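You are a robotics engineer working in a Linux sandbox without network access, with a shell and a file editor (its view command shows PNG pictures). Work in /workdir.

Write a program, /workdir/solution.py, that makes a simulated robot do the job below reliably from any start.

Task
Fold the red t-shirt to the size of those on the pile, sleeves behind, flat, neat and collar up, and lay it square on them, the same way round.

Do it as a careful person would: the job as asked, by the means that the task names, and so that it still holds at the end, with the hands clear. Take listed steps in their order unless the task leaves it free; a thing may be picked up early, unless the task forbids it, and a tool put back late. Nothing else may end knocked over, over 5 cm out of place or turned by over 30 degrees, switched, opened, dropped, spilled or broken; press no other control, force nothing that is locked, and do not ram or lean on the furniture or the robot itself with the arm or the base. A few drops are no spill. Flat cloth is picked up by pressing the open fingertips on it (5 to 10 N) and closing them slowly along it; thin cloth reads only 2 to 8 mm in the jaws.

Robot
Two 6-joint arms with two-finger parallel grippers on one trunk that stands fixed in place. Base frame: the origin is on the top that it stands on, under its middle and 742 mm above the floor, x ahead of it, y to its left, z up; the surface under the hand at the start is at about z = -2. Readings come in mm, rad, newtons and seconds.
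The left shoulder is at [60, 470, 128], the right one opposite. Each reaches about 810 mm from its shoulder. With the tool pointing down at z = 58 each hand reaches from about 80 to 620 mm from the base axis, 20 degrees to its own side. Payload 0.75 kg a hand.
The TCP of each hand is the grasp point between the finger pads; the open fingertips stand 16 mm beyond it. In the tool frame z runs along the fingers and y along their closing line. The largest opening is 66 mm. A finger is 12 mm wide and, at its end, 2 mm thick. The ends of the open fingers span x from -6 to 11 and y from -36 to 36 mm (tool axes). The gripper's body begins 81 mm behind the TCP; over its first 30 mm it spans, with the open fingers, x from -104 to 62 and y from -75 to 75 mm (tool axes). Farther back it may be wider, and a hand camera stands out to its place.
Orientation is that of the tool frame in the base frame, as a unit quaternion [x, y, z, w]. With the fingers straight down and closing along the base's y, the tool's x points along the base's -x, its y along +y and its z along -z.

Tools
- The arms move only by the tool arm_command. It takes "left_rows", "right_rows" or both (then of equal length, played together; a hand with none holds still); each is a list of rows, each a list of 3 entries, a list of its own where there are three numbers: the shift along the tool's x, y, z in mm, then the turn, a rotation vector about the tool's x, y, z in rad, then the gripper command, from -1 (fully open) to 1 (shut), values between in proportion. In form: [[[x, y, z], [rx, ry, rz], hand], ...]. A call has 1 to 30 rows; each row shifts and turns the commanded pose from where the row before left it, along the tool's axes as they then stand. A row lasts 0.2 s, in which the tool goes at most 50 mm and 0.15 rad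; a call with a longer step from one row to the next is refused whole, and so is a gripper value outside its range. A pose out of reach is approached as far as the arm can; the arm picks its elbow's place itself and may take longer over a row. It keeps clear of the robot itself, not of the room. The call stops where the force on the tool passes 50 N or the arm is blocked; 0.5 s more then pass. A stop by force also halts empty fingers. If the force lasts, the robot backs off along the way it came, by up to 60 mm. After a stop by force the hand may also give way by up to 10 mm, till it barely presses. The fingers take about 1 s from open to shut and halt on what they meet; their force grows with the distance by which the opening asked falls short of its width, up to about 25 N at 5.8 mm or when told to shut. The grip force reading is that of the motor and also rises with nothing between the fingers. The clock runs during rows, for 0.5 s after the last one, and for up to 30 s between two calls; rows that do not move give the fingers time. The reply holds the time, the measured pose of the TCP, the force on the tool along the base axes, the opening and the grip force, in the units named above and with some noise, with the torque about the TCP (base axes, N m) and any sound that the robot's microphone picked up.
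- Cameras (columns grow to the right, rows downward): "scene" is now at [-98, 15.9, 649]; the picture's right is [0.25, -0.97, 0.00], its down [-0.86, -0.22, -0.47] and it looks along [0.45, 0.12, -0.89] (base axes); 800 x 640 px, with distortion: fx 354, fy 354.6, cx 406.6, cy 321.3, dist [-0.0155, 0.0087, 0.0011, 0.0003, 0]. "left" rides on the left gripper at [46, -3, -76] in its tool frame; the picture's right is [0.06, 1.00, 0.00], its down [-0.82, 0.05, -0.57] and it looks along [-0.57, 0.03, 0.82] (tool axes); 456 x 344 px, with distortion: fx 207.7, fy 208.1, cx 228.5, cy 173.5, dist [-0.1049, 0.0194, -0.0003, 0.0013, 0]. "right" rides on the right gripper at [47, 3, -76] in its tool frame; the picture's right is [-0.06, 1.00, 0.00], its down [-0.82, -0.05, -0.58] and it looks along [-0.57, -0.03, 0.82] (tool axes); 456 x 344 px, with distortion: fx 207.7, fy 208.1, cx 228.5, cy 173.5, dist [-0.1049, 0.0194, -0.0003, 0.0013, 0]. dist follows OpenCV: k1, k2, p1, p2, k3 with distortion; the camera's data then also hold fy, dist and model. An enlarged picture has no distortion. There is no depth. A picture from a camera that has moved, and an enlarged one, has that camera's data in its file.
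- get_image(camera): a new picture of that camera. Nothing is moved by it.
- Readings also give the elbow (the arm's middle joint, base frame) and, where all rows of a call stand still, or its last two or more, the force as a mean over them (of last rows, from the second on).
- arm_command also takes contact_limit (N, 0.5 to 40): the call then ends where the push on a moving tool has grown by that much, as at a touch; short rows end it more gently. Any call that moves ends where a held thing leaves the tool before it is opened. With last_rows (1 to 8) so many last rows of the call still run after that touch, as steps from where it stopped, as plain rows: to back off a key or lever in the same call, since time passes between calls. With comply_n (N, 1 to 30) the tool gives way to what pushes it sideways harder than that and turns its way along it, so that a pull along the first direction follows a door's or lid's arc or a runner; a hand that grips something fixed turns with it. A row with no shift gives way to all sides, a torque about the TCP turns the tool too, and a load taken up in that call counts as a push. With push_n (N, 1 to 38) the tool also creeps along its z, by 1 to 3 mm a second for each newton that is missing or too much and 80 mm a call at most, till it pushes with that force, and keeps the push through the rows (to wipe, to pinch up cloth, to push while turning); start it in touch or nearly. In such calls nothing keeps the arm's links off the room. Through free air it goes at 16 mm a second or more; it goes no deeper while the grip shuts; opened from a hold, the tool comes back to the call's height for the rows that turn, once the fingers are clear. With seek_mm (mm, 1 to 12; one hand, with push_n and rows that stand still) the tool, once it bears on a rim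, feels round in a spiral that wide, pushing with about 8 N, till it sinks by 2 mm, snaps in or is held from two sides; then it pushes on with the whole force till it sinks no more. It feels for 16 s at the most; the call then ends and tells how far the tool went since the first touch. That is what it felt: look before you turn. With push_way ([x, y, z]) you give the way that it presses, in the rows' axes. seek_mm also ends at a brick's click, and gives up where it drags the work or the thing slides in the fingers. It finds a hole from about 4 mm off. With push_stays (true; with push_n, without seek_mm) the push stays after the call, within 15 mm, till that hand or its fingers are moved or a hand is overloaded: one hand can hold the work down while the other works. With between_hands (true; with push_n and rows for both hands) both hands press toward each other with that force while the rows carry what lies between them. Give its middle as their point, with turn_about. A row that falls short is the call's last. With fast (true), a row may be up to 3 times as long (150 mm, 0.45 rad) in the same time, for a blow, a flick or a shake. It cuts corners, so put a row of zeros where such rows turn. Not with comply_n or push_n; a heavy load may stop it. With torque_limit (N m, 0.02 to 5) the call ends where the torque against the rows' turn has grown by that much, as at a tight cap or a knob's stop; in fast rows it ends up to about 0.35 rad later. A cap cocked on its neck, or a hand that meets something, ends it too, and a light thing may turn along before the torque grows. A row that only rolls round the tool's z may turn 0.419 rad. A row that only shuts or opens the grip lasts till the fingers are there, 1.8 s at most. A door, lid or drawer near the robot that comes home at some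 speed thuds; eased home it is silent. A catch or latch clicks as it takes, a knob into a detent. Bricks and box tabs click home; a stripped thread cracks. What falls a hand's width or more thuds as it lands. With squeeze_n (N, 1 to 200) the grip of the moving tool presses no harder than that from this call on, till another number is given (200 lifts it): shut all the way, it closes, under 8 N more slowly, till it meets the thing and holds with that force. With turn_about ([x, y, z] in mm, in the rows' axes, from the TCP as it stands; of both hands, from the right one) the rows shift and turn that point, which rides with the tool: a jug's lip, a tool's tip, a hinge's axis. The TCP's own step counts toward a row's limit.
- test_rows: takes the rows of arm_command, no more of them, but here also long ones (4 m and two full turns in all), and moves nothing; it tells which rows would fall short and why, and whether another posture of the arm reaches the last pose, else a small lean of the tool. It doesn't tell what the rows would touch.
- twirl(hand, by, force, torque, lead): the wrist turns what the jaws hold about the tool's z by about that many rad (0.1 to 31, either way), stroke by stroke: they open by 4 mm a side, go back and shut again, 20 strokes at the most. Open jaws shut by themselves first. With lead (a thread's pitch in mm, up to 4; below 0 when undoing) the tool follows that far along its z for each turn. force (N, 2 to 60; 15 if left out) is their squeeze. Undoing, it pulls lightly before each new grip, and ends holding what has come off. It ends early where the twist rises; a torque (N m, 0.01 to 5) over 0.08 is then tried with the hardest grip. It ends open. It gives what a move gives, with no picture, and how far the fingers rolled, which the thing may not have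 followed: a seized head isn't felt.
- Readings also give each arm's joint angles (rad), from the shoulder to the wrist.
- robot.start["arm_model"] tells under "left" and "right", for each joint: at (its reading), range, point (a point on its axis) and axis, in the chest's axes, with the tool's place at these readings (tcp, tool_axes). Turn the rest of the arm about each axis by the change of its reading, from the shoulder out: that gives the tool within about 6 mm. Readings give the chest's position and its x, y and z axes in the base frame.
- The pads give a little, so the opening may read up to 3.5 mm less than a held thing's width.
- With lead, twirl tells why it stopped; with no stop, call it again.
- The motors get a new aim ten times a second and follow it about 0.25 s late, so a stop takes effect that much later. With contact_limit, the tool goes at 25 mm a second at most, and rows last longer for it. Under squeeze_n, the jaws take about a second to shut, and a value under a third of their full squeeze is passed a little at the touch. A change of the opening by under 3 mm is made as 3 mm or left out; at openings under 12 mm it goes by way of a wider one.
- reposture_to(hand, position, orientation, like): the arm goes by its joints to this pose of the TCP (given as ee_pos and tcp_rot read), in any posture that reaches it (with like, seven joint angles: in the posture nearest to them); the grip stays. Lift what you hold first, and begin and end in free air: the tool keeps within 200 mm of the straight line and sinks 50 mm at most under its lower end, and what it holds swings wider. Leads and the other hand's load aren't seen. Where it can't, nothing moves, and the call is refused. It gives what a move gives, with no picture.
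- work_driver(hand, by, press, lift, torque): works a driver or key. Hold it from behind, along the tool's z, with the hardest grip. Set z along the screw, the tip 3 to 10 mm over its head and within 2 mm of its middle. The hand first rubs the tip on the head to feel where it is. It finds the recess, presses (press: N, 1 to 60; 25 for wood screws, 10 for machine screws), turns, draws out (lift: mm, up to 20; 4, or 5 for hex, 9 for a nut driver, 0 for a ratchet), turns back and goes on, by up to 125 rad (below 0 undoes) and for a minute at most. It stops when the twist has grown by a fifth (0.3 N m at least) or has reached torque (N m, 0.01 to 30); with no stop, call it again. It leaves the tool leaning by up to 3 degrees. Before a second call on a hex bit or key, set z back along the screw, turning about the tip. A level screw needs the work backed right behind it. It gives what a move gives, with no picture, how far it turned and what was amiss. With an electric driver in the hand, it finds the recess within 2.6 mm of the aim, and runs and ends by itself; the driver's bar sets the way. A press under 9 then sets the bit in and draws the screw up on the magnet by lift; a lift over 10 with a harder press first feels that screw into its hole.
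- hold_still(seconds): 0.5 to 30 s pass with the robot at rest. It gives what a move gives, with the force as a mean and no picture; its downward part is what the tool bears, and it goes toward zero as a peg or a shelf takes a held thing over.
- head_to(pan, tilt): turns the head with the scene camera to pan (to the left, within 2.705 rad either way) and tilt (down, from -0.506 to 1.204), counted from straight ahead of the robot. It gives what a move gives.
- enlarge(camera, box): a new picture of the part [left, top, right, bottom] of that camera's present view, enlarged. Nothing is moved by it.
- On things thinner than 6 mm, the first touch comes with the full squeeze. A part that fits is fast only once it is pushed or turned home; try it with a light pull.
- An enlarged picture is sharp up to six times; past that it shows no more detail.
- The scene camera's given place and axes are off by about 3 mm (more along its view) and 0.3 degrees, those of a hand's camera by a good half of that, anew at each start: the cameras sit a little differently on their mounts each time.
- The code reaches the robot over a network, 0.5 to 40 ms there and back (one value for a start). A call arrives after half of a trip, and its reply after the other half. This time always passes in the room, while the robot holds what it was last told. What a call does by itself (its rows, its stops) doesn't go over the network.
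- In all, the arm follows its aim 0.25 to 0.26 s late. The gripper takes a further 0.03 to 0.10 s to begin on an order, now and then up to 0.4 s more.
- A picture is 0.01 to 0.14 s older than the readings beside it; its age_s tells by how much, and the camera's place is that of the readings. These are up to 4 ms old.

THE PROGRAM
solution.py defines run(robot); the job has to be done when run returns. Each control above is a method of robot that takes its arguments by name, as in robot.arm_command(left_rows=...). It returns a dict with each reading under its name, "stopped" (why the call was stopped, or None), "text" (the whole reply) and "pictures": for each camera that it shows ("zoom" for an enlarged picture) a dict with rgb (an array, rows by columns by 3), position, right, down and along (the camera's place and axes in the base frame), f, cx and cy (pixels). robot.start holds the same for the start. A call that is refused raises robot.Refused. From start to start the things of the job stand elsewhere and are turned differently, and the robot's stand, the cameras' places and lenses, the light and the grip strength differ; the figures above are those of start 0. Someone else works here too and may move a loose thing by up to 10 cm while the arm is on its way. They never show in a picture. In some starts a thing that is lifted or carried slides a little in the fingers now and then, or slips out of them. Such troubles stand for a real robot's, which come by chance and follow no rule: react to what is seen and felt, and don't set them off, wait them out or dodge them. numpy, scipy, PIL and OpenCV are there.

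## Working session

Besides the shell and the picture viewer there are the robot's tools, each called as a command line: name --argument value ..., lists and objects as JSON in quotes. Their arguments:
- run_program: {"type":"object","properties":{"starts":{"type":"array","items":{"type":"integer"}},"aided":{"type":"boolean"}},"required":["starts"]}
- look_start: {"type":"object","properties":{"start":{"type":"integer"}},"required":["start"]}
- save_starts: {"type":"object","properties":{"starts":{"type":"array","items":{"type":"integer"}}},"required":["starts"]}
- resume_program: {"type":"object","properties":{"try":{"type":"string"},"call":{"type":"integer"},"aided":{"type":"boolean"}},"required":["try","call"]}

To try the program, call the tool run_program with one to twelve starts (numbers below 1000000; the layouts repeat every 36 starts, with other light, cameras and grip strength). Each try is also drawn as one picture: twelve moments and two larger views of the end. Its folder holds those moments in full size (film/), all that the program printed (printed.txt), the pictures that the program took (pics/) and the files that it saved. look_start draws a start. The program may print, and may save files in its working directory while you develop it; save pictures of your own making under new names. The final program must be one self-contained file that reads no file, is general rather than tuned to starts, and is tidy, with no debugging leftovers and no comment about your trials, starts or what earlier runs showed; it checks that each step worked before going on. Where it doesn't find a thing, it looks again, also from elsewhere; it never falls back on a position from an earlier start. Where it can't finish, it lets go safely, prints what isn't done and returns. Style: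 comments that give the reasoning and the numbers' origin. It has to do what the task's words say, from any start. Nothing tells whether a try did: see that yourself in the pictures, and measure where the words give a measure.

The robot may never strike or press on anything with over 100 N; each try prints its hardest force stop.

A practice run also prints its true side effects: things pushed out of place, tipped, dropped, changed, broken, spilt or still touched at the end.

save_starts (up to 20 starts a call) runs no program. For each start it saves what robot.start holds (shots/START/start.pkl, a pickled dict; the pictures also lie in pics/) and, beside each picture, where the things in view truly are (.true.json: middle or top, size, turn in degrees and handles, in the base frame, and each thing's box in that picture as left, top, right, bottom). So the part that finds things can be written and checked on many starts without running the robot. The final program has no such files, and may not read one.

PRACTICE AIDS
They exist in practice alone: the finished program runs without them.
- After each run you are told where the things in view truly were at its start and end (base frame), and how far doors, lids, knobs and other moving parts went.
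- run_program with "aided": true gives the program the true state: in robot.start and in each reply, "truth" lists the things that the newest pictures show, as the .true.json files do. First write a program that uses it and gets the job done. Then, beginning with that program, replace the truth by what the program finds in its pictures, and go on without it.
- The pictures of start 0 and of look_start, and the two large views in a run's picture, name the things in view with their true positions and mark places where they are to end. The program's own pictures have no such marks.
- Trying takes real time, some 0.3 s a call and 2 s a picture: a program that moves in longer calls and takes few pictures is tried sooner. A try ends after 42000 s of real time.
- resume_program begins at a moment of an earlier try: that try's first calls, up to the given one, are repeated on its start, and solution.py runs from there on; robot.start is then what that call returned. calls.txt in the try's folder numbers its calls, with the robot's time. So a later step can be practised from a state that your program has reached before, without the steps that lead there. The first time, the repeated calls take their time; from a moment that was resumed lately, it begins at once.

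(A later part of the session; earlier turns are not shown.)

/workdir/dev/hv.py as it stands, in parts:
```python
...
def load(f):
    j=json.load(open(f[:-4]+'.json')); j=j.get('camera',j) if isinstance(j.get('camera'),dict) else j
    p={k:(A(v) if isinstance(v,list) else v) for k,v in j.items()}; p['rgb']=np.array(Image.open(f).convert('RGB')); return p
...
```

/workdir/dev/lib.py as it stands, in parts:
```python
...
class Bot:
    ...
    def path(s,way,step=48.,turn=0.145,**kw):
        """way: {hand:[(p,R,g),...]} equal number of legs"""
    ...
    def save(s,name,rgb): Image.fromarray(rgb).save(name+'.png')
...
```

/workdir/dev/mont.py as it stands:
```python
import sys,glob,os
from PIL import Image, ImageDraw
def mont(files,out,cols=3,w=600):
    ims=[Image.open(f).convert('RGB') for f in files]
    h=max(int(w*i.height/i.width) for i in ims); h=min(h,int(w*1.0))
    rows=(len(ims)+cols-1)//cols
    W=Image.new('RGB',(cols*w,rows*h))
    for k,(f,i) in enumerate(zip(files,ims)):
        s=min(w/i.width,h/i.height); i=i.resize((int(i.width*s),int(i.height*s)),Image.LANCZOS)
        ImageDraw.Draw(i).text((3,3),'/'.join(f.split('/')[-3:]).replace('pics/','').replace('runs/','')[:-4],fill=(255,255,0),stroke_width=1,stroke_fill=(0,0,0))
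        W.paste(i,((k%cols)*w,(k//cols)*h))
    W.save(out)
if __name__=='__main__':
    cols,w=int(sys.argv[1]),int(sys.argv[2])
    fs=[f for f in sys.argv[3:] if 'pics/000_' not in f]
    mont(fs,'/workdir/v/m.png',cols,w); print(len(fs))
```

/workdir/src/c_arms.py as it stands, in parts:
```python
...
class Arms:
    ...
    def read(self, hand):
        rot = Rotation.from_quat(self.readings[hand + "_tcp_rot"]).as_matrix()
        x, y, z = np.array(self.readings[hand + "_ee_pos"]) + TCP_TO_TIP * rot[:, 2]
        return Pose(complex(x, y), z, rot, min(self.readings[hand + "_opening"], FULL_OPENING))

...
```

View /workdir/v/m1.png

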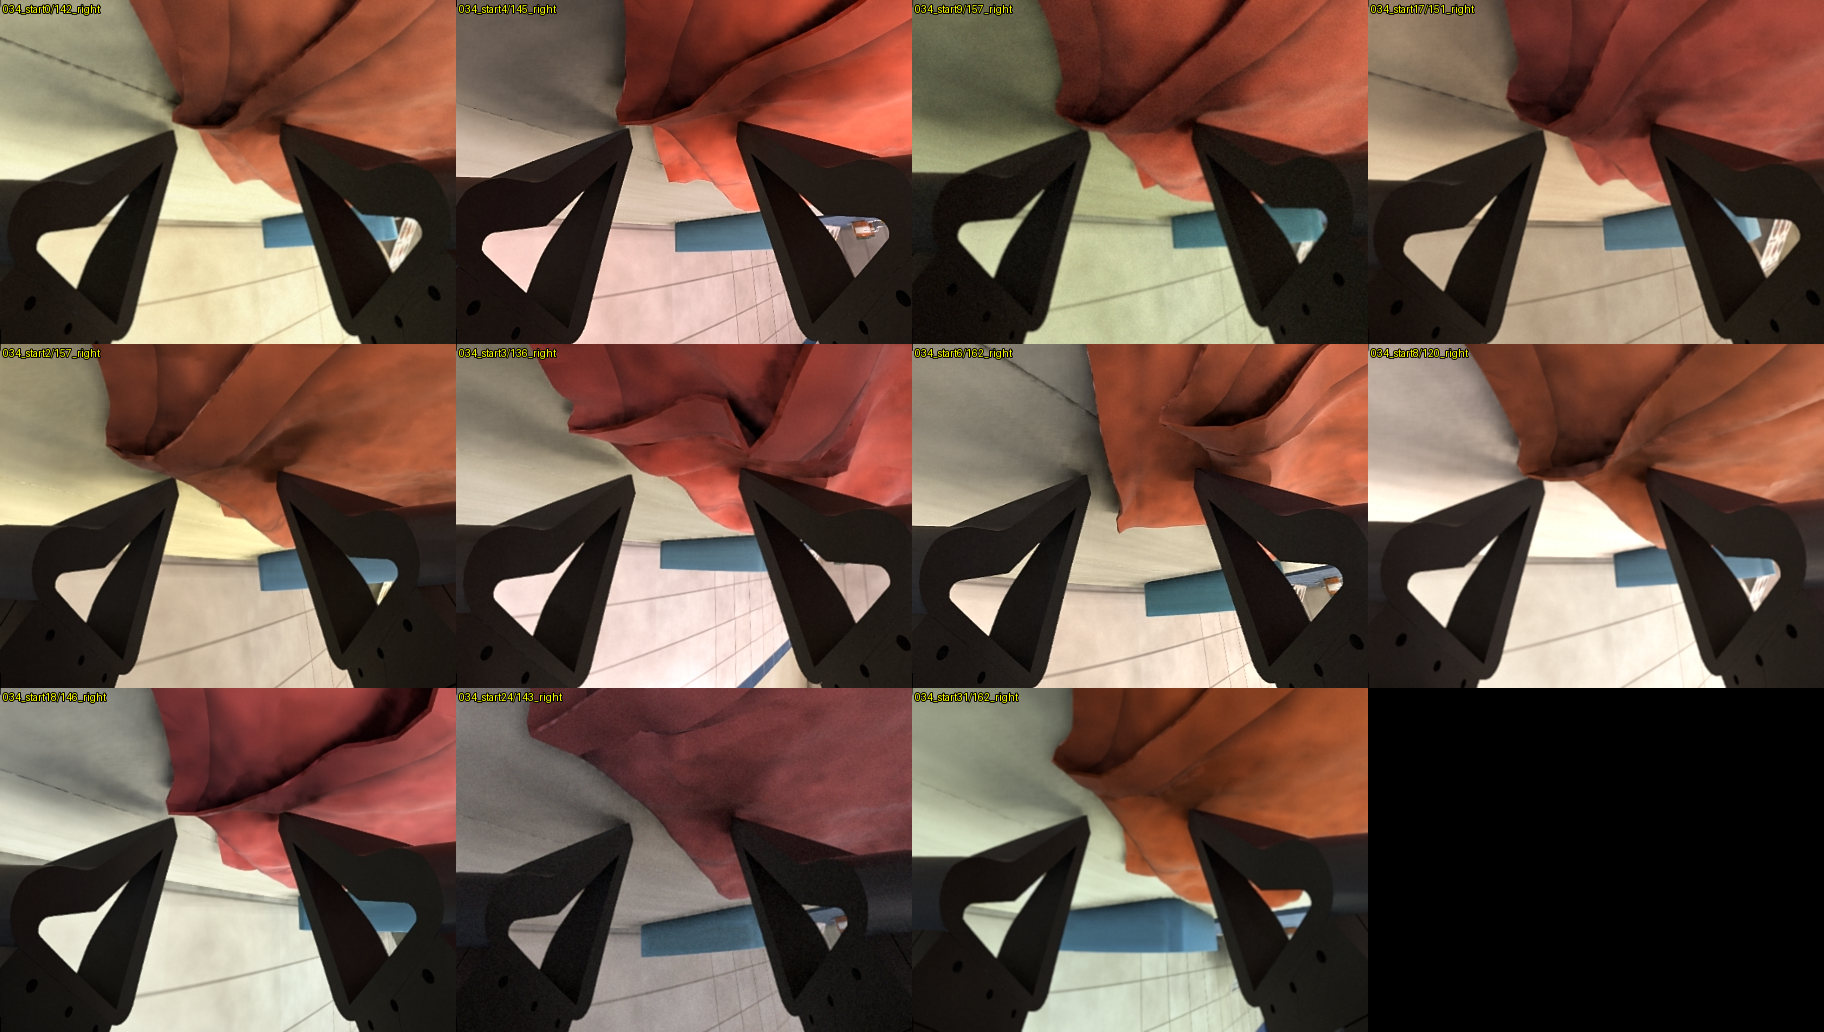

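View /workdir/v/m.png

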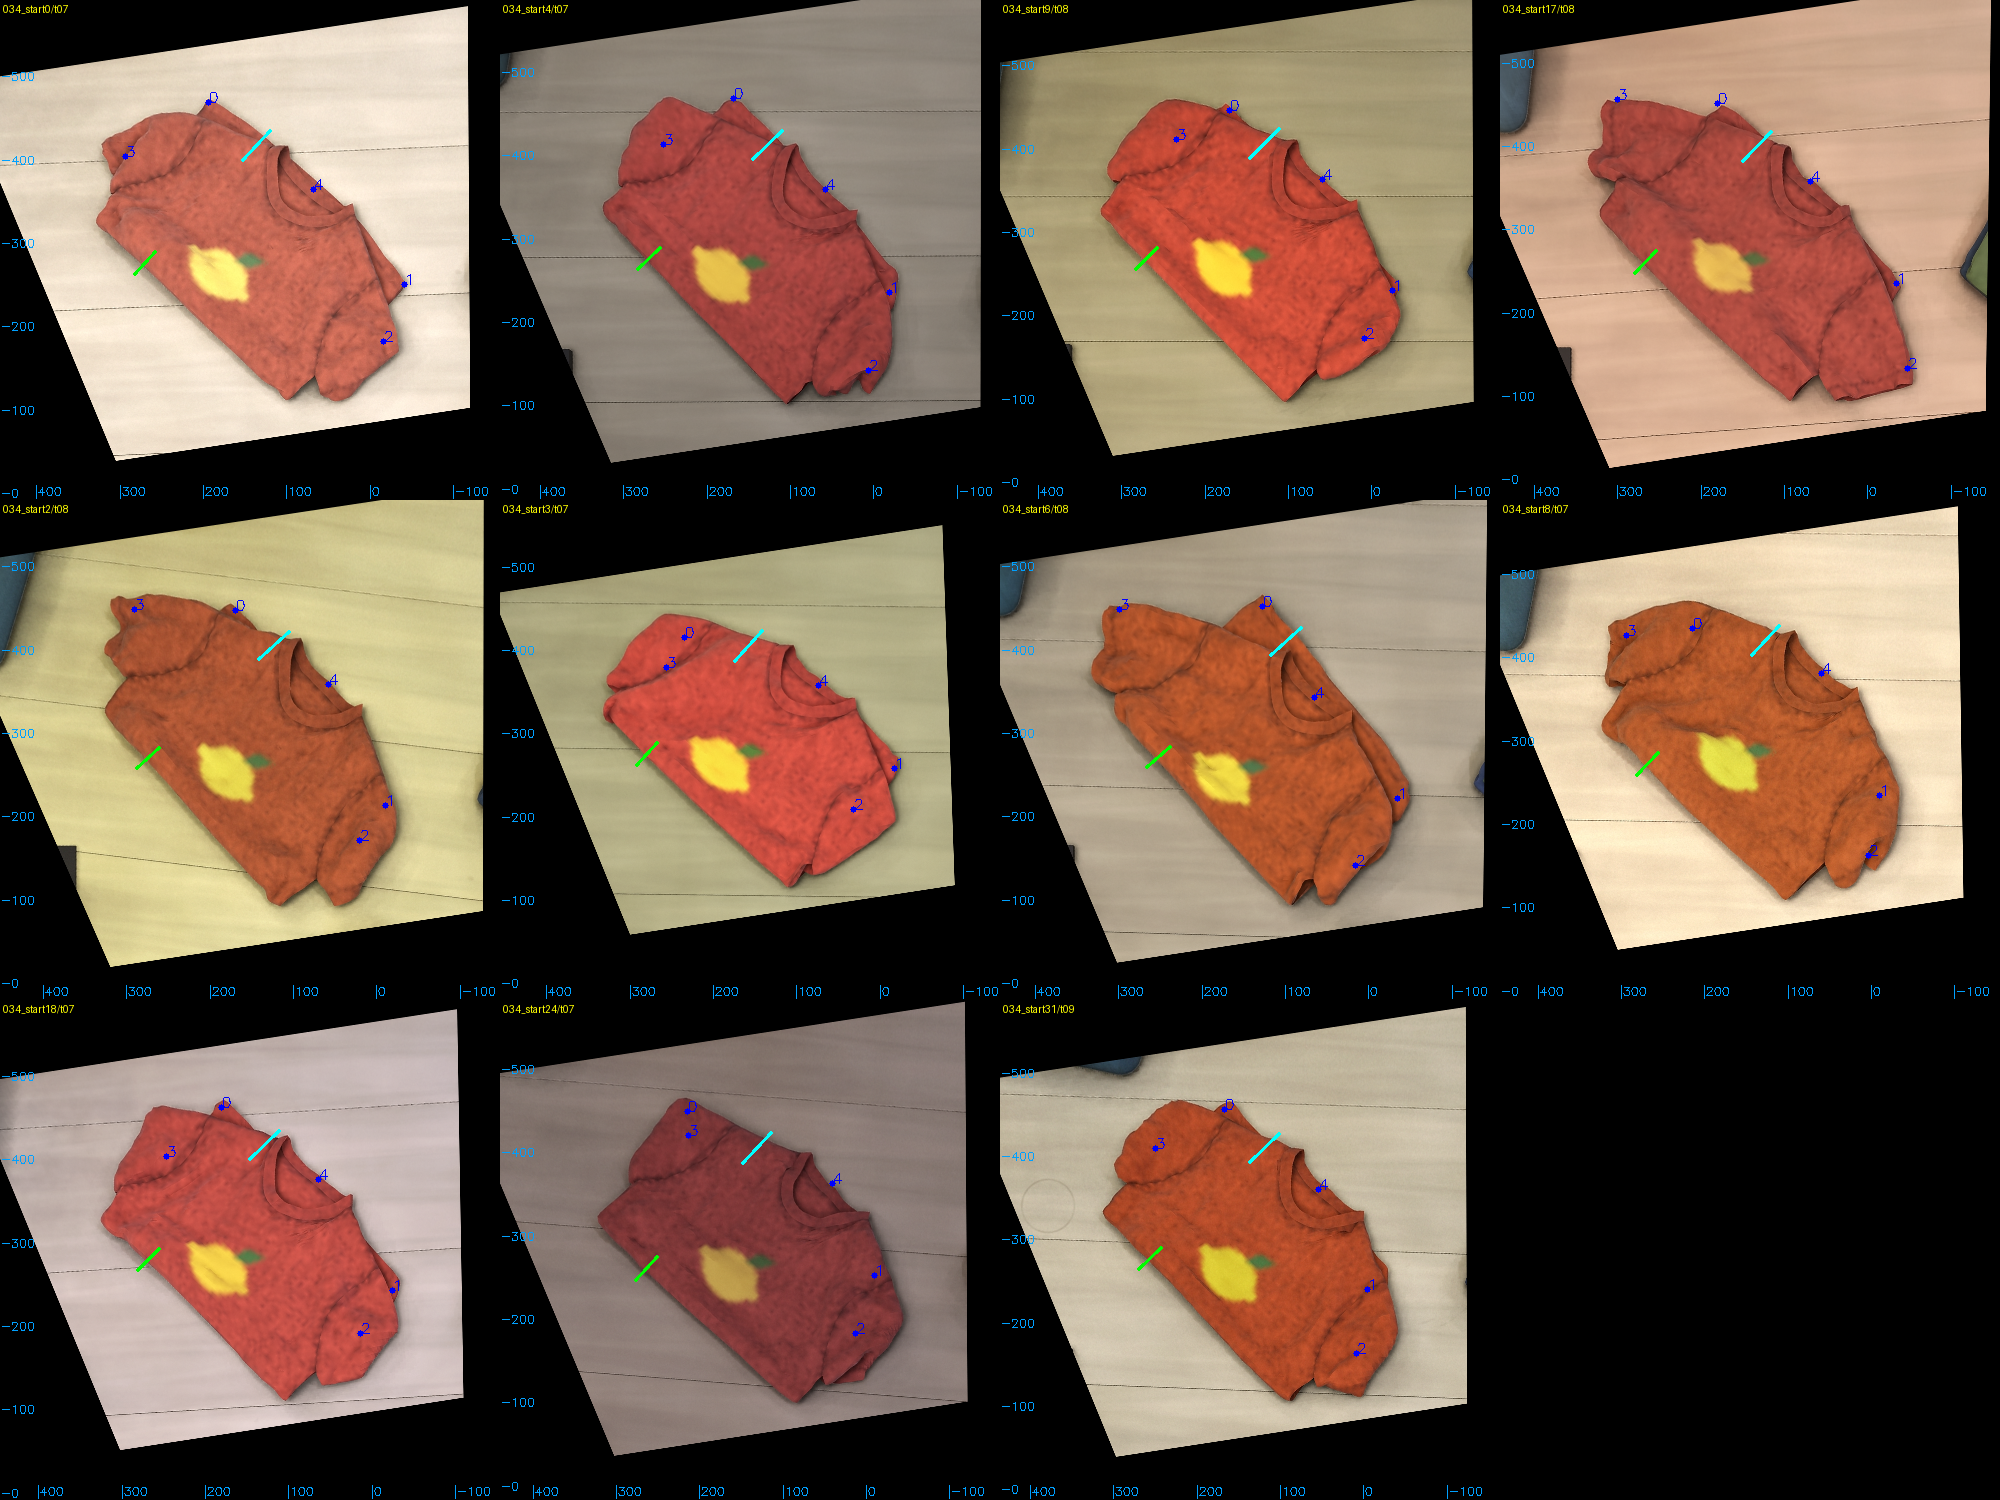

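```bash
cd /workdir && F=""; for s in 0 4 9 17 2 3 6 8 18 24 31; do f=$(ls runs/034_start$s/pics/*_scene.png | tail -6 | head -1); python3 -c "
from PIL import Image
Image.open('$f').crop((300,60,800,560)).save('v/g_$s.png')"; F="$F v/g_$s.png"; echo $s; grep -m1 glance runs/034_start$s/log.txt; grep -E "pinch n1|stack/go" runs/034_start$s/log.txt | tail -8 | head -4 | cut -c1-150; done; python3 dev/mont.py 4 450 $F
```

```text
0
  glance ['(-103,107)381 o1.9', '(82,107)383 o3.0'] ['(80,105)316', '(76,107)151', '(23,15)84', '(25,142)241', '(98,68)325']
#117 [1524 140.6] _/pinch n1 | l [266 255   2] F[0 0 6] o37.8 | r [417 143  10] F[5 9 8] o50.0  
#124 [1650 146.6] _/pinch n1 | l [267 269   2] F[ 2 -1  3] o2.2 | r [402 149  11] F[-4 -4  7] o3.0  
#125 [1708 149.8] stack/go n13 | l [198 197 383] F[-2  3 -6] o2.2 | r [336  75 375] F[-1  0 -4] o3.0  
#126 [1741 152.1] stack/go n9 | l [ 245 -106  381] F[-2  8 -6] o1.9 | r [ 409 -190  383] F[-1  0 -4] o3.0  
4
  glance ['(-97,110)380 o3.2', '(76,107)382 o3.2'] ['(71,106)320', '(64,93)159', '(-0,44)88', '(8,132)249', '(90,79)332']
#122 [1920 156.1] _/pinch n1 | l [280 268  -5] F[ 3 -1 10] o38.0 | r [413 121   0] F[4 5 8] o50.0  
#125 [1994 159.4] _/pinch n1 | l [281 266  -5] F[ 2 -2  5] o3.2 | r [398 129  -1] F[2 9 7] o3.6  
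#126 [2053 162.6] stack/go n13 | l [204 202 384] F[ 0  2 -7] o3.2 | r [315  67 375] F[2 7 2] o3.6  
#127 [2097 165.1] stack/go n9 | l [ 221 -106  380] F[ 0  7 -5] o3.2 | r [ 378 -180  382] F[2 3 1] o3.2  
9
  glance ['(-101,109)380 o3.2', '(73,107)380 o4.1'] ['(60,105)322', '(56,88)157', '(8,43)97', '(18,134)248', '(96,82)338']
#132 [2029 176.3] _/pinch n1 | l [276 268  -3] F[0 1 9] o38.2 | r [407 130   3] F[4 7 9] o50.0  
#137 [2122 180.8] _/pinch n1 | l [273 267  -3] F[ 2 -1  8] o3.4 | r [394 138   3] F[0 6 7] o4.3  
#138 [2173 184.0] stack/go n13 | l [197 201 382] F[-1  2 -6] o3.2 | r [318  74 373] F[ 0  2 -2] o4.1  
#139 [2211 186.4] stack/go n9 | l [245 -92 380] F[-1  7 -7] o3.2 | r [ 397 -177  380] F[-1  2 -2] o4.1  
17
  glance ['(-96,108)380 o4.1', '(76,105)378 o3.8'] ['(94,98)339', '(66,79)151', '(10,13)91', '(40,161)252', '(93,58)332']
#127 [1829 160.2] _/pinch n1 | l [268 266   1] F[ 2 -2 10] o37.8 | r [414 149   7] F[ 6 10  8] o50.2  
#132 [1926 164.9] _/pinch n1 | l [262 263   2] F[ 3 -1  7] o4.6 | r [399 157   8] F[ 3 12  8] o4.1  
#133 [1986 168.2] stack/go n13 | l [204 185 384] F[-2  3 -6] o4.3 | r [337  78 377] F[ 4 10  6] o3.8  
#134 [2018 170.3] stack/go n8 | l [251 -89 380] F[-2  8 -7] o4.1 | r [ 395 -183  378] F[2 2 0] o3.8  
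2
  glance ['(-103,110)380 o2.1', '(81,110)385 o2.7'] ['(89,116)335', '(61,118)138', '(50,33)82', '(40,166)266', '(96,62)332']
#133 [1673 163.3] _/pinch n1 | l [274 266   3] F[ 2 -2 11] o38.0 | r [425 121   1] F[ 6 12  6] o50.2  
#138 [1771 167.9] _/pinch n1 | l [275 267   3] F[ 4 -4  5] o2.1 | r [415 143   2] F[1 8 5] o2.9  
#139 [1818 171.0] stack/go n13 | l [210 196 385] F[-2  3 -5] o2.1 | r [348  72 372] F[ 0  2 -4] o2.7  
#140 [1850 173.4] stack/go n9 | l [ 216 -100  380] F[-2  8 -6] o2.1 | r [ 378 -188  385] F[-1  0 -3] o2.7  
3
  glance ['(-99,108)378 o2.6', '(59,105)381 o3.3'] ['(57,83)315', '(21,116)153', '(-35,38)80', '(30,114)243', '(78,69)309']
#112 [1641 141.5] _/pinch n1 | l [273 273   0] F[ 4 -3  8] o38.5 | r [401 166   8] F[5 8 7] o50.0  
#119 [1785 148.2] _/pinch n1 | l [268 272   0] F[ 1 -2  8] o3.0 | r [385 171   8] F[-4 -7  4] o3.3  
#120 [1837 151.4] stack/go n13 | l [202 198 383] F[-2  3 -6] o3.0 | r [319  96 370] F[2 4 0] o3.3  
#121 [1870 153.7] stack/go n9 | l [ 235 -113  378] F[-1  8 -6] o2.6 | r [ 383 -167  381] F[-1  0 -2] o3.3  
6
  glance ['(-102,108)378 o2.9', '(94,106)380 o2.9'] ['(110,129)382', '(54,65)146', '(-55,24)91', '(-14,140)231', '(66,60)312']
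#133 [1973 174.2] _/pinch n1 | l [275 253   0] F[ 2 -3  9] o37.8 | r [418 113   0] F[4 7 9] o50.2  
#139 [2051 179.2] _/pinch n1 | l [268 255   1] F[1 1 8] o3.2 | r [413 129   0] F[1 6 7] o2.9  
#140 [2110 182.3] stack/go n13 | l [201 181 383] F[-1  3 -5] o3.0 | r [347  53 372] F[ 0  1 -2] o2.9  
#141 [2146 184.7] stack/go n9 | l [ 238 -106  378] F[-1  7 -6] o2.9 | r [ 408 -205  380] F[ 0  1 -3] o2.9  
8
  glance ['(-112,106)379 o2.0', '(85,105)384 o2.6'] ['(-157,37)183', '(-49,124)88', '(26,-12)91', '(29,138)240', '(104,55)326']
#100 [1203 127.5] _/pinch n1 | l [275 275   0] F[ 3 -2  7] o38.2 | r [423 142   4] F[4 8 8] o50.2  
#105 [1309 132.1] _/pinch n1 | l [265 278   0] F[ 1 -1  2] o2.0 | r [413 147   5] F[1 6 5] o2.6  
#106 [1361 135.2] stack/go n13 | l [198 204 384] F[ 0  3 -7] o2.0 | r [344  74 373] F[ 0  2 -2] o2.6  
#107 [1398 137.6] stack/go n9 | l [ 223 -106  379] F[-1  8 -7] o2.0 | r [ 403 -184  384] F[6 6 7] o2.6  
18
  glance ['(-101,109)379 o3.3', '(74,106)384 o2.6'] ['(-82,126)164', '(-38,80)97', '(-32,45)90', '(11,146)234', '(82,68)322']
#124 [2064 163.6] _/pinch n1 | l [284 266  -4] F[ 1 -1  7] o38.3 | r [418 135   6] F[6 9 6] o49.8  
#129 [2160 168.1] _/pinch n1 | l [274 265  -4] F[ 2 -1  7] o3.3 | r [406 141   5] F[ 3 10  7] o2.6  
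#130 [2201 171.2] stack/go n13 | l [207 192 383] F[ 0  4 -6] o3.3 | r [334  72 373] F[0 5 2] o2.6  
#131 [2233 173.8] stack/go n9 | l [ 221 -110  379] F[-1  8 -6] o3.3 | r [ 378 -189  384] F[-1  0 -1] o2.6  
24
  glance ['(-105,108)382 o2.0', '(69,105)385 o2.6'] ['(-120,57)186', '(-47,99)102', '(-29,13)85', '(66,111)271', '(57,20)307']
#120 [1733 148.1] _/pinch n1 | l [267 265   1] F[ 1 -2 10] o38.0 | r [412 134   8] F[3 6 9] o50.2  
#125 [1827 152.8] _/pinch n1 | l [267 264   2] F[0 0 8] o2.3 | r [403 157  10] F[-2 -2  6] o3.0  
#126 [1877 156.0] stack/go n13 | l [207 188 384] F[-1  4 -7] o2.3 | r [340  81 373] F[3 8 3] o2.6  
#127 [1905 158.3] stack/go n9 | l [240 -97 382] F[-2  8 -6] o2.0 | r [ 385 -193  385] F[-1 -2 -4] o2.6  
31
  glance ['(-97,109)378 o3.2', '(68,107)377 o3.5'] ['(-128,121)178', '(-23,91)107', '(-20,44)80', '(19,150)248', '(78,79)320']
#139 [2130 175.6] _/pinch n1 | l [282 258  -3] F[ 2 -2 11] o37.6 | r [410 135   8] F[4 8 9] o49.7  
#144 [2191 178.8] _/pinch n1 | l [275 260  -3] F[ 2 -1  6] o3.5 | r [393 142   7] F[-5 -4  7] o3.6  
#145 [2246 181.9] stack/go n13 | l [204 188 382] F[-1  4 -7] o3.4 | r [319  74 369] F[ 0  4 -2] o3.5  
#146 [2289 184.3] stack/go n9 | l [245 -99 378] F[-2  7 -5] o3.2 | r [ 389 -181  377] F[-1  1 -3] o3.5  
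11
```

View /workdir/v/m.png

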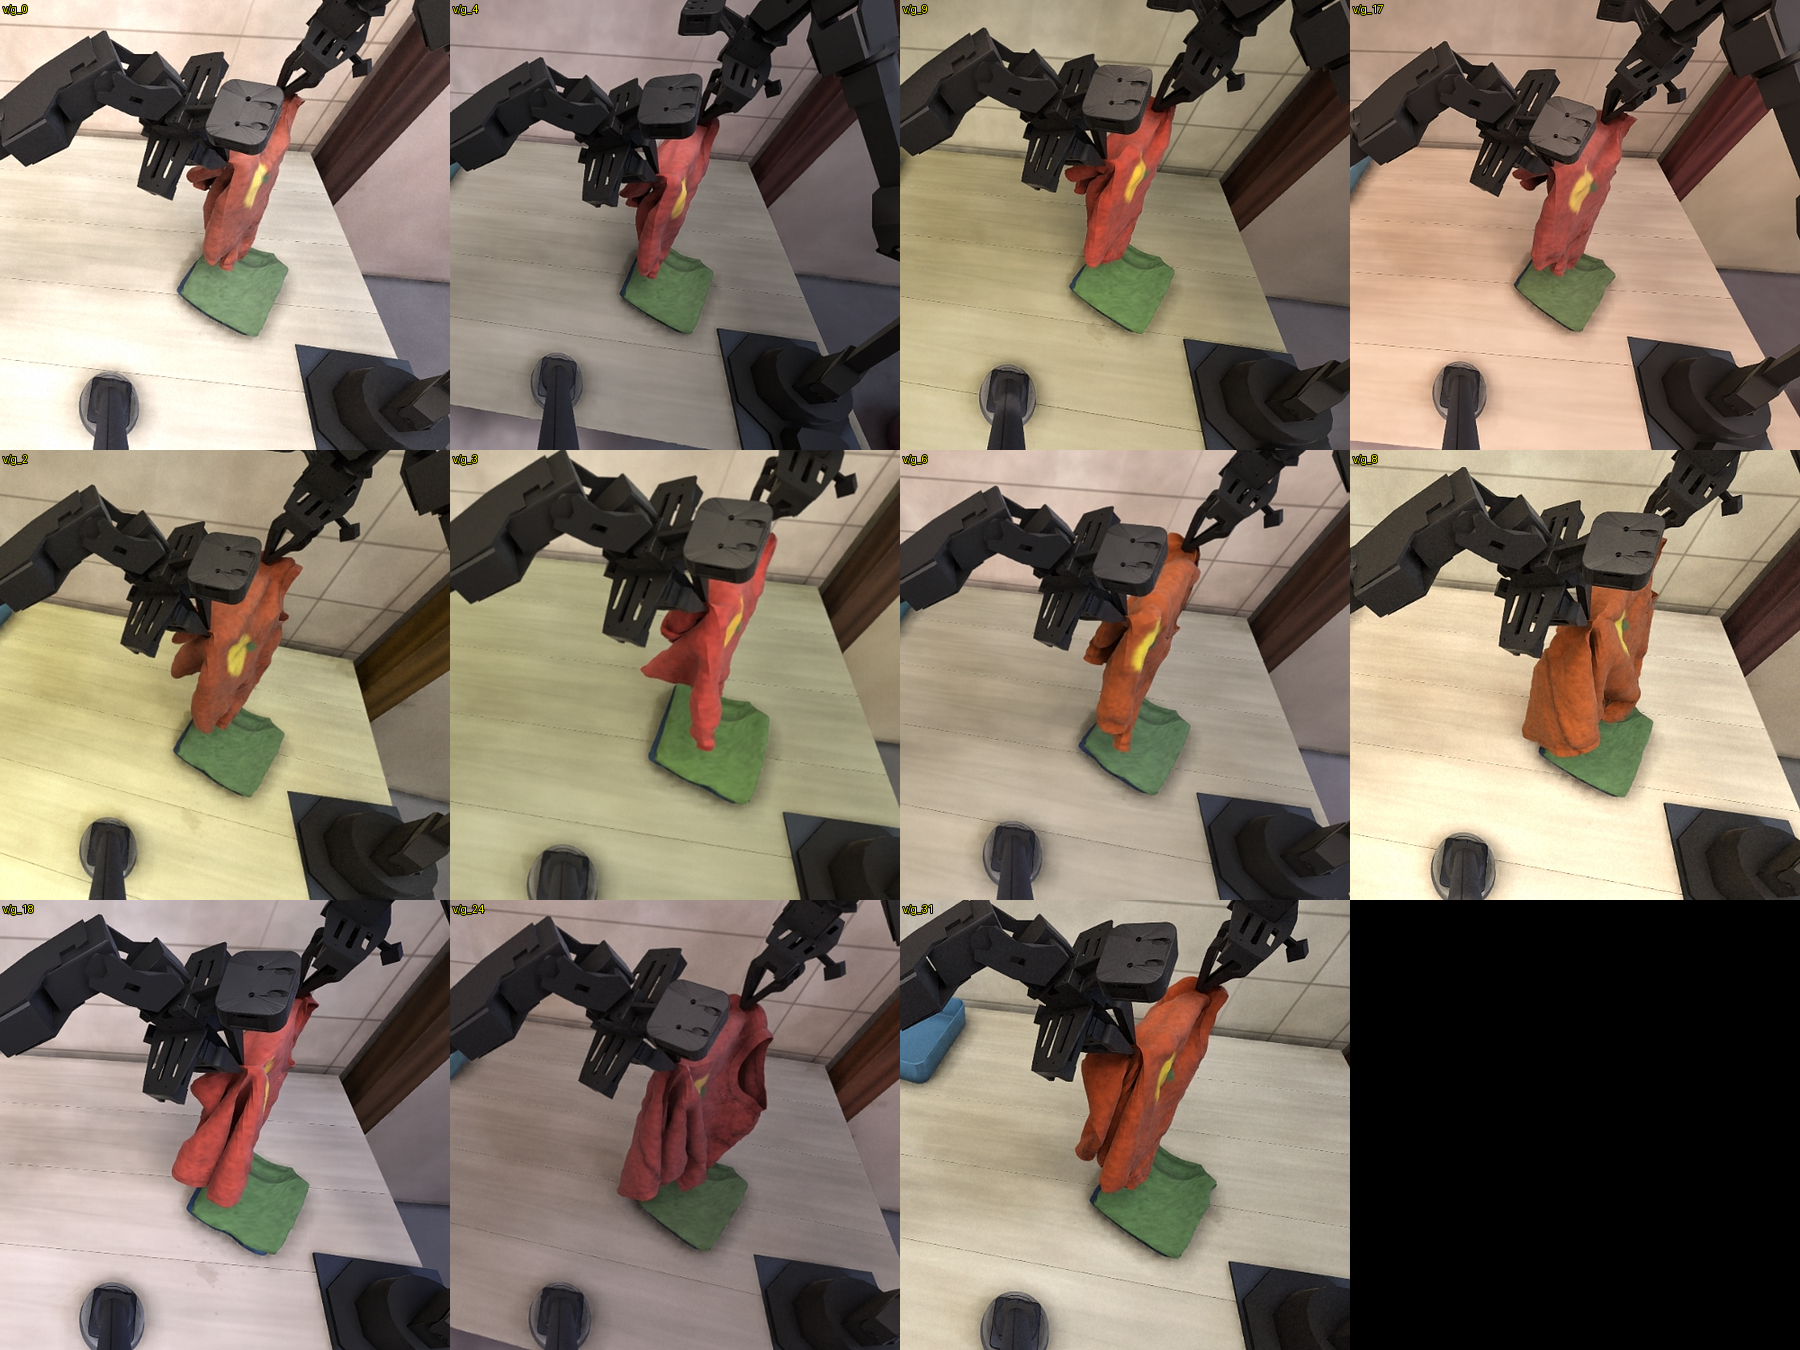

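```bash
cd /workdir && python3 - <<'E'
import re,glob,sys
sys.path.insert(0,'dev')
from mont import mont
F=[]
for s in (0,6,8,24,2,18):
    d=f'runs/034_start{s}'; L=open(d+'/log.txt').read().split('\n')
    i=[k for k,l in enumerate(L) if l.startswith('HALF')][0]
    j=max(k for k in range(i) if L[k].startswith('FLAT True'))
    t=L[j-1].split()[1]
    F.append(f'{d}/{t}.png')
    for h in ('left','right'):
        hs=[x.split()[2] for x in L[j:i] if x.startswith('  sight '+h)]
        F+= [f'{d}/{hs[0]}.png',f'{d}/{hs[-1]}.png']
mont(F,'v/m.png',5,330)
E
```

```text
(no output)
```

View /workdir/v/m.png

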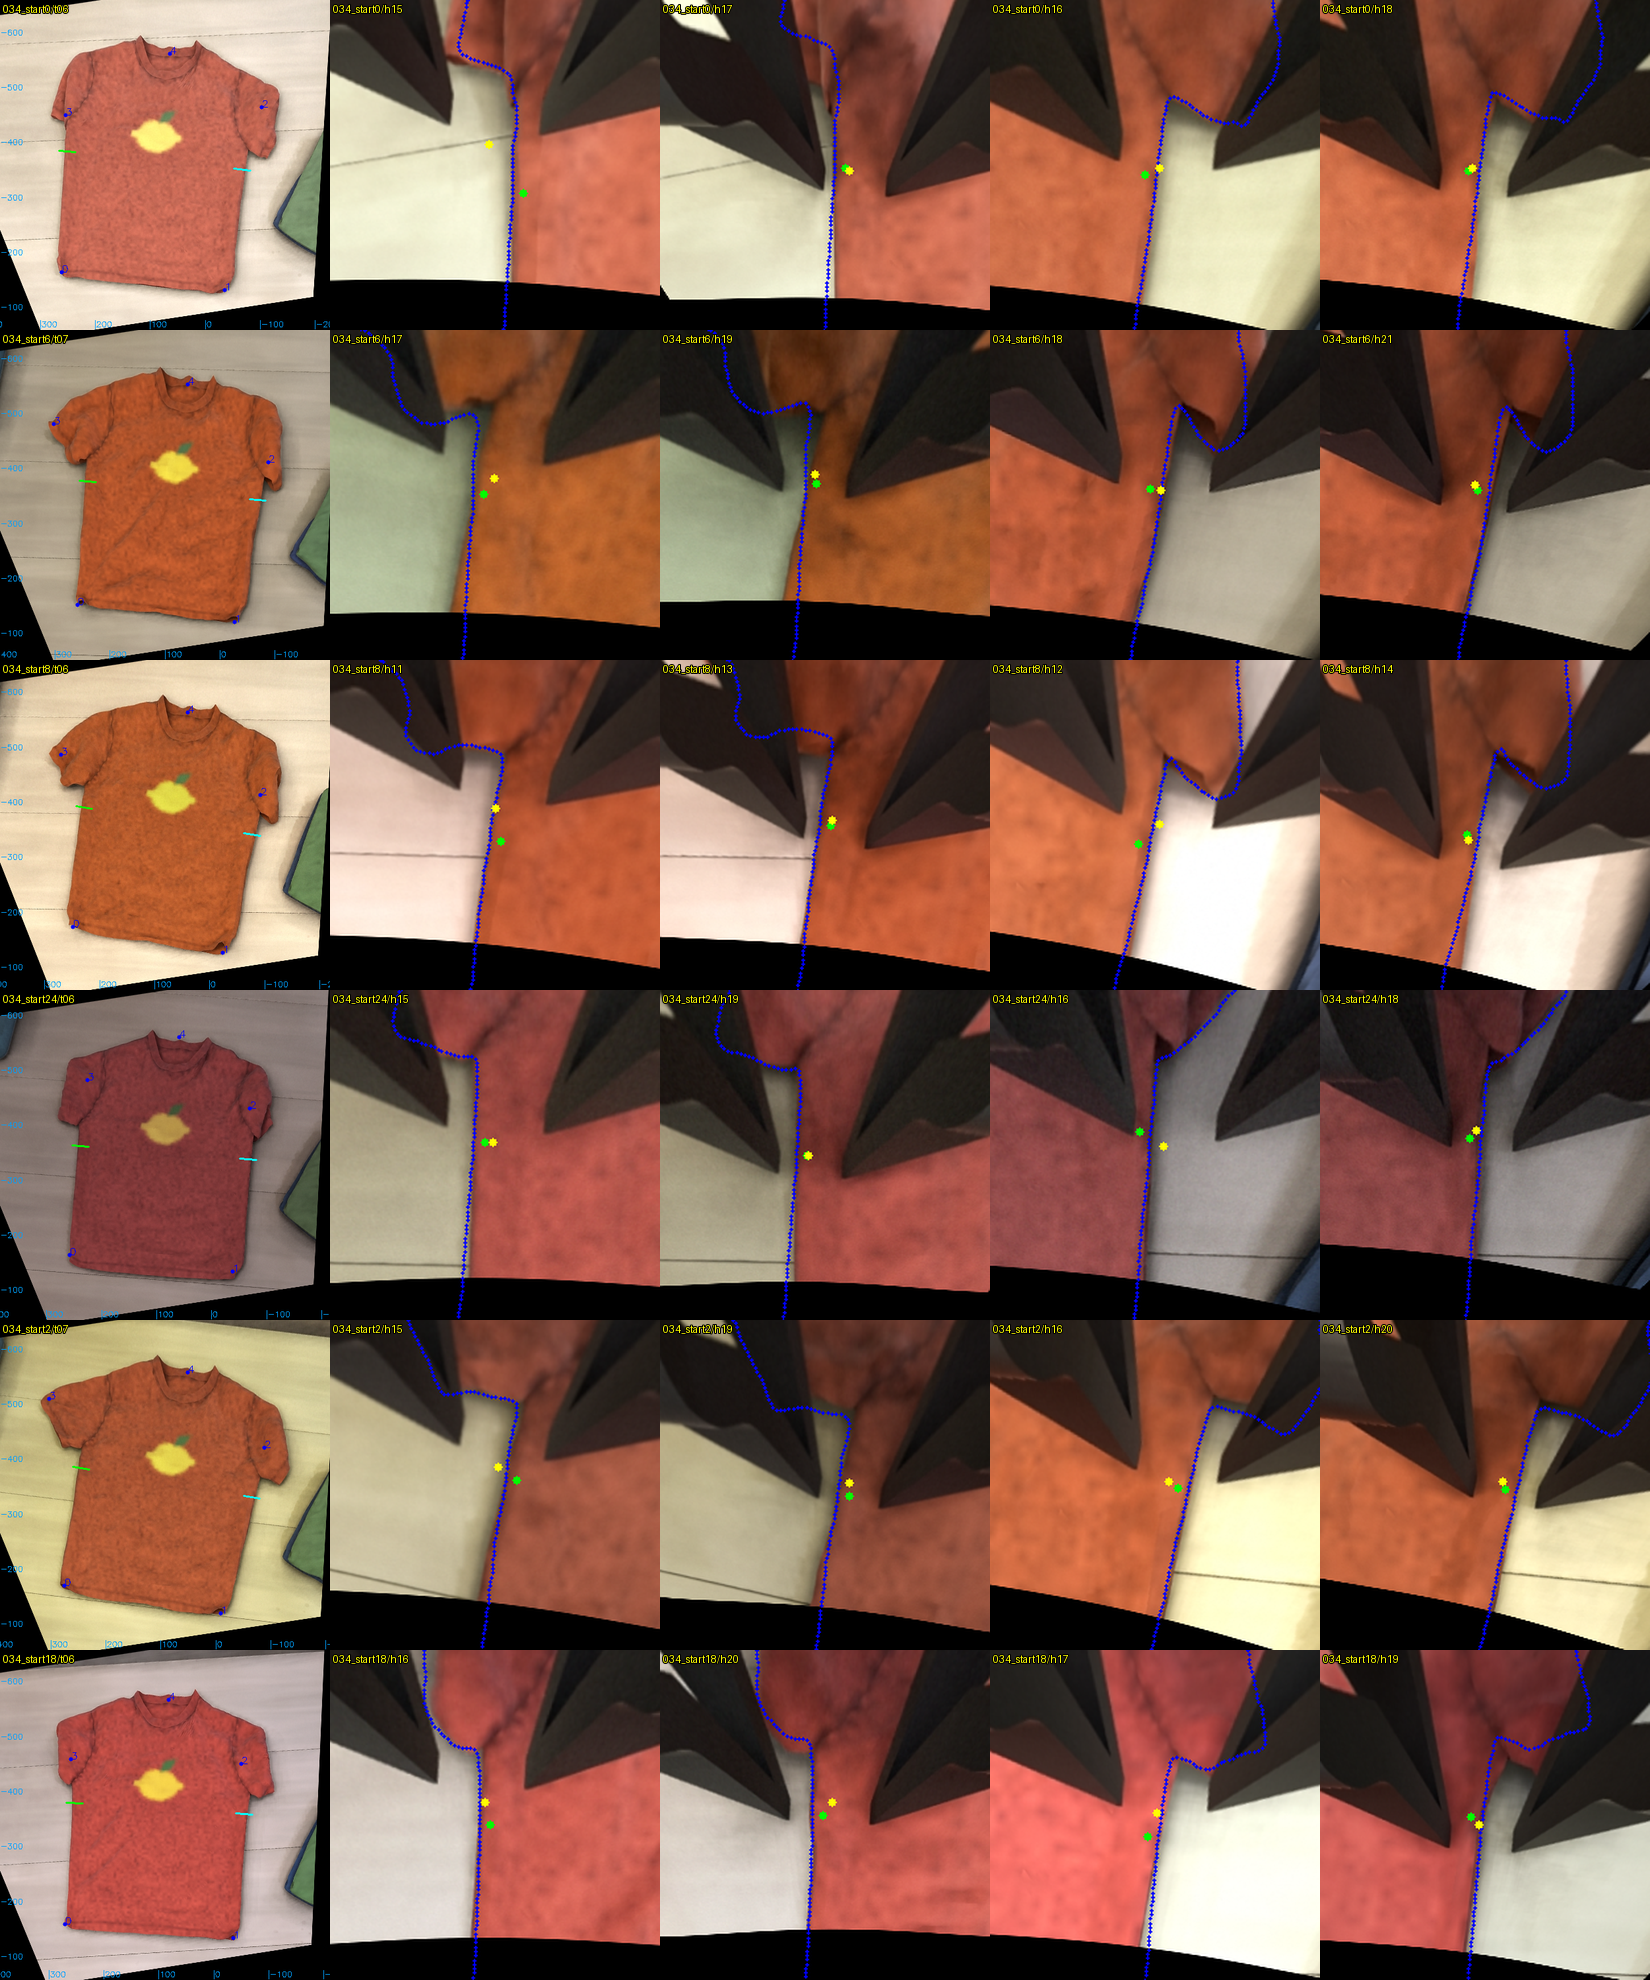

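```bash
cd /workdir && grep -l "Starting over" runs/034_start*/log.txt; F=""; for s in 0 4 9 17; do k=0; for f in $(ls runs/034_start$s/pics/*_scene.png | tail -5 | head -4); do k=$((k+1)); python3 -c "
from PIL import Image
Image.open('$f').crop((400,200,700,500)).save('v/g_${s}_$k.png')"; F="$F v/g_${s}_$k.png"; done; F="$F $(ls runs/034_start$s/pics/*_zoom.png | tail -1)"; echo $s; grep glance runs/034_start$s/log.txt;  grep LOOK runs/034_start$s/log.txt | tail -1; done; python3 dev/mont.py 5 380 $F; python3 -c "
import pickle
print(pickle.load(open('runs/034_start4/t08.pkl','rb'))[2]); print(pickle.load(open('runs/034_start4/t01.pkl','rb'))[2])"
```

```text
runs/034_start6/log.txt
0
  glance ['(-103,107)381 o1.9', '(82,107)383 o3.0'] ['(80,105)316', '(76,107)151', '(23,15)84', '(25,142)241', '(98,68)325']
  glance ['(-99,-100)170 o1.9', '(78,-103)183 o3.0'] ['(84,-117)116', '(85,-18)67', '(28,2)45', '(17,-53)64', '(103,-131)158']
  glance ['(-102,-35)75 o1.9', '(76,-44)93 o3.0'] ['(77,-99)53', '(77,-33)70', '(29,3)43', '(10,-61)56', '(100,-95)82']
  glance ['(-102,47)54 o1.9', '(78,44)75 o3.0'] ['(68,-19)57', '(80,-14)51', '(29,5)39', '(8,-45)54', '(98,-15)70']
  glance ['(-102,74)45 o1.9', '(78,72)63 o3.0'] ['(67,9)51', '(77,-10)46', '(28,8)38', '(5,-38)55', '(96,10)63']
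LOOK t08 call 139 area 39 {'centre': [273, -257, 54], 'top_z': 95, 'own_corners': [[348, -277, 46], [350, -294, 46], [316, -256, 38], [274, -287, 54]], 'lies_open': 0.25, 'neck': [376, -287, 51]}
4
  glance ['(-97,110)380 o3.2', '(76,107)382 o3.2'] ['(71,106)320', '(64,93)159', '(-0,44)88', '(8,132)249', '(90,79)332']
  glance ['(-94,-97)166 o3.2', '(79,-103)178 o3.2'] ['(86,-109)110', '(80,-29)48', '(2,7)38', '(13,-61)56', '(101,-119)148']
  glance ['(-96,-33)81 o3.2', '(77,-41)90 o3.2'] ['(79,-82)46', '(75,-30)49', '(3,7)38', '(8,-58)51', '(98,-76)67']
  glance ['(-98,51)52 o3.2', '(77,46)71 o3.2'] ['(70,-5)46', '(75,-22)41', '(2,9)33', '(3,-4)49', '(96,-10)67']
  glance ['(-99,80)42 o3.2', '(76,76)61 o3.2'] ['(71,23)43', '(74,-19)38', '(2,9)32', '(-3,18)46', '(94,19)60']
LOOK t08 call 140 area 38 {'centre': [250, -245, 48], 'top_z': 79, 'own_corners': [[339, -263, 35], [325, -295, 35], [270, -240, 32], [269, -230, 45]], 'lies_open': 0.27, 'neck': [356, -273, 37]}
9
  glance ['(-101,109)380 o3.2', '(73,107)380 o4.1'] ['(60,105)322', '(56,88)157', '(8,43)97', '(18,134)248', '(96,82)338']
  glance ['(-97,-98)168 o3.2', '(72,-105)179 o4.1'] ['(60,-114)106', '(65,-28)47', '(12,-13)36', '(11,-46)56', '(101,-134)164']
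  glance ['(-98,-37)84 o3.2', '(74,-41)88 o4.1'] ['(57,-92)60', '(64,-30)47', '(12,-13)35', '(4,-46)48', '(98,-65)71']
  glance ['(-100,49)50 o3.2', '(72,47)72 o4.1'] ['(60,-4)59', '(64,-22)39', '(12,-12)34', '(3,-26)55', '(100,1)65']
  glance ['(-100,78)42 o3.2', '(73,75)61 o4.1'] ['(54,23)55', '(64,-22)39', '(12,-12)34', '(3,-11)58', '(99,27)56']
LOOK t09 call 152 area 42 {'centre': [264, -235, 48], 'top_z': 75, 'own_corners': [[340, -244, 52], [327, -287, 38], [285, -253, 34], [279, -248, 58]], 'lies_open': 0.29, 'neck': [378, -261, 36]}
17
  glance ['(-96,108)380 o4.1', '(76,105)378 o3.8'] ['(94,98)339', '(66,79)151', '(10,13)91', '(40,161)252', '(93,58)332']
  glance ['(-91,-96)167 o4.1', '(74,-103)178 o3.8'] ['(101,-124)141', '(78,-15)46', '(25,-13)39', '(45,-47)53', '(100,-134)165']
  glance ['(-95,-36)81 o4.1', '(73,-41)89 o3.8'] ['(89,-74)73', '(77,-17)41', '(25,-11)38', '(39,-49)44', '(97,-88)84']
  glance ['(-96,49)52 o4.1', '(73,45)72 o3.8'] ['(84,10)62', '(73,-12)40', '(23,-10)36', '(38,-34)62', '(94,-10)76']
  glance ['(-96,78)43 o4.1', '(72,74)62 o3.8'] ['(84,35)60', '(73,-12)40', '(24,-7)37', '(37,-10)64', '(93,15)70']
LOOK t09 call 147 area 40 {'centre': [263, -235, 54], 'top_z': 91, 'own_corners': [[360, -252, 47], [330, -282, 40], [291, -252, 37], [300, -266, 63]], 'lies_open': 0.26, 'neck': [360, -271, 53]}
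20
[{'name': 'red t-shirt', 'centre': [250.0, -245.0, 48.0], 'corners': [[136.0, -273.0, 57.0], [322.0, -361.0, 30.0], [384.0, -200.0, 48.0], [205.0, -117.0, 38.0]], 'top_z': 79.0, 'own_corners': [[339.0, -263.0, 35.0], [325.0, -295.0, 35.0], [270.0, -240.0, 32.0], [269.0, -230.0, 45.0]], 'lies_open': 0.27, 'neck': [356.0, -273.0, 37.0]}, {'name': 'folded green t-shirt', 'centre': [265.0, -254.0, 21.0], 'corners': [[132.0, -272.0, 22.0], [303.0, -376.0, 27.0], [387.0, -209.0, 12.0], [191.0, -147.0, 17.0]], 'top_z': 33.0}, {'name': 'folded blue t-shirt', 'centre': [272.0, -251.0, 2.0], 'corners': [[140.0, -264.0, 4.0], [304.0, -373.0, 9.0], [397.0, -213.0, -7.0], [204.0, -141.0, 3.0]], 'top_z': 12.0}, {'name': 'blue washing tub', 'centre': [630.0, 526.0, 27.0], 'size': [270.0, 220.0, 70.0], 'yaw': -10.0, 'tilt': 0, 'foot_top_z': [-8.0, 62.0]}]
[{'name': 'red t-shirt', 'centre': [405.0, 105.0, 18.0], 'corners': [[292.0, 123.0, 0.0], [386.0, -11.0, -2.0], [492.0, 54.0, 23.0], [481.0, 216.0, 0.0]], 'top_z': 65.0, 'own_corners': [[409.0, 123.0, -7.0], [357.0, 82.0, -6.0], [324.0, 55.0, -2.0], [468.0, 181.0, -7.0]], 'lies_open': 0.24, 'neck': [291.0, 88.0, -6.0]}, {'name': 'folded green t-shirt', 'centre': [328.0, -272.0, 22.0], 'corners': [[205.0, -327.0, 22.0], [403.0, -377.0, 28.0], [428.0, -193.0, 30.0], [224.0, -189.0, 23.0]], 'top_z': 33.0}, {'name': 'folded blue t-shirt', 'centre': [334.0, -267.0, 2.0], 'corners': [[209.0, -316.0, 4.0], [404.0, -374.0, 9.0], [437.0, -192.0, 10.0], [235.0, -180.0, 5.0]], 'top_z': 12.0}]
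```

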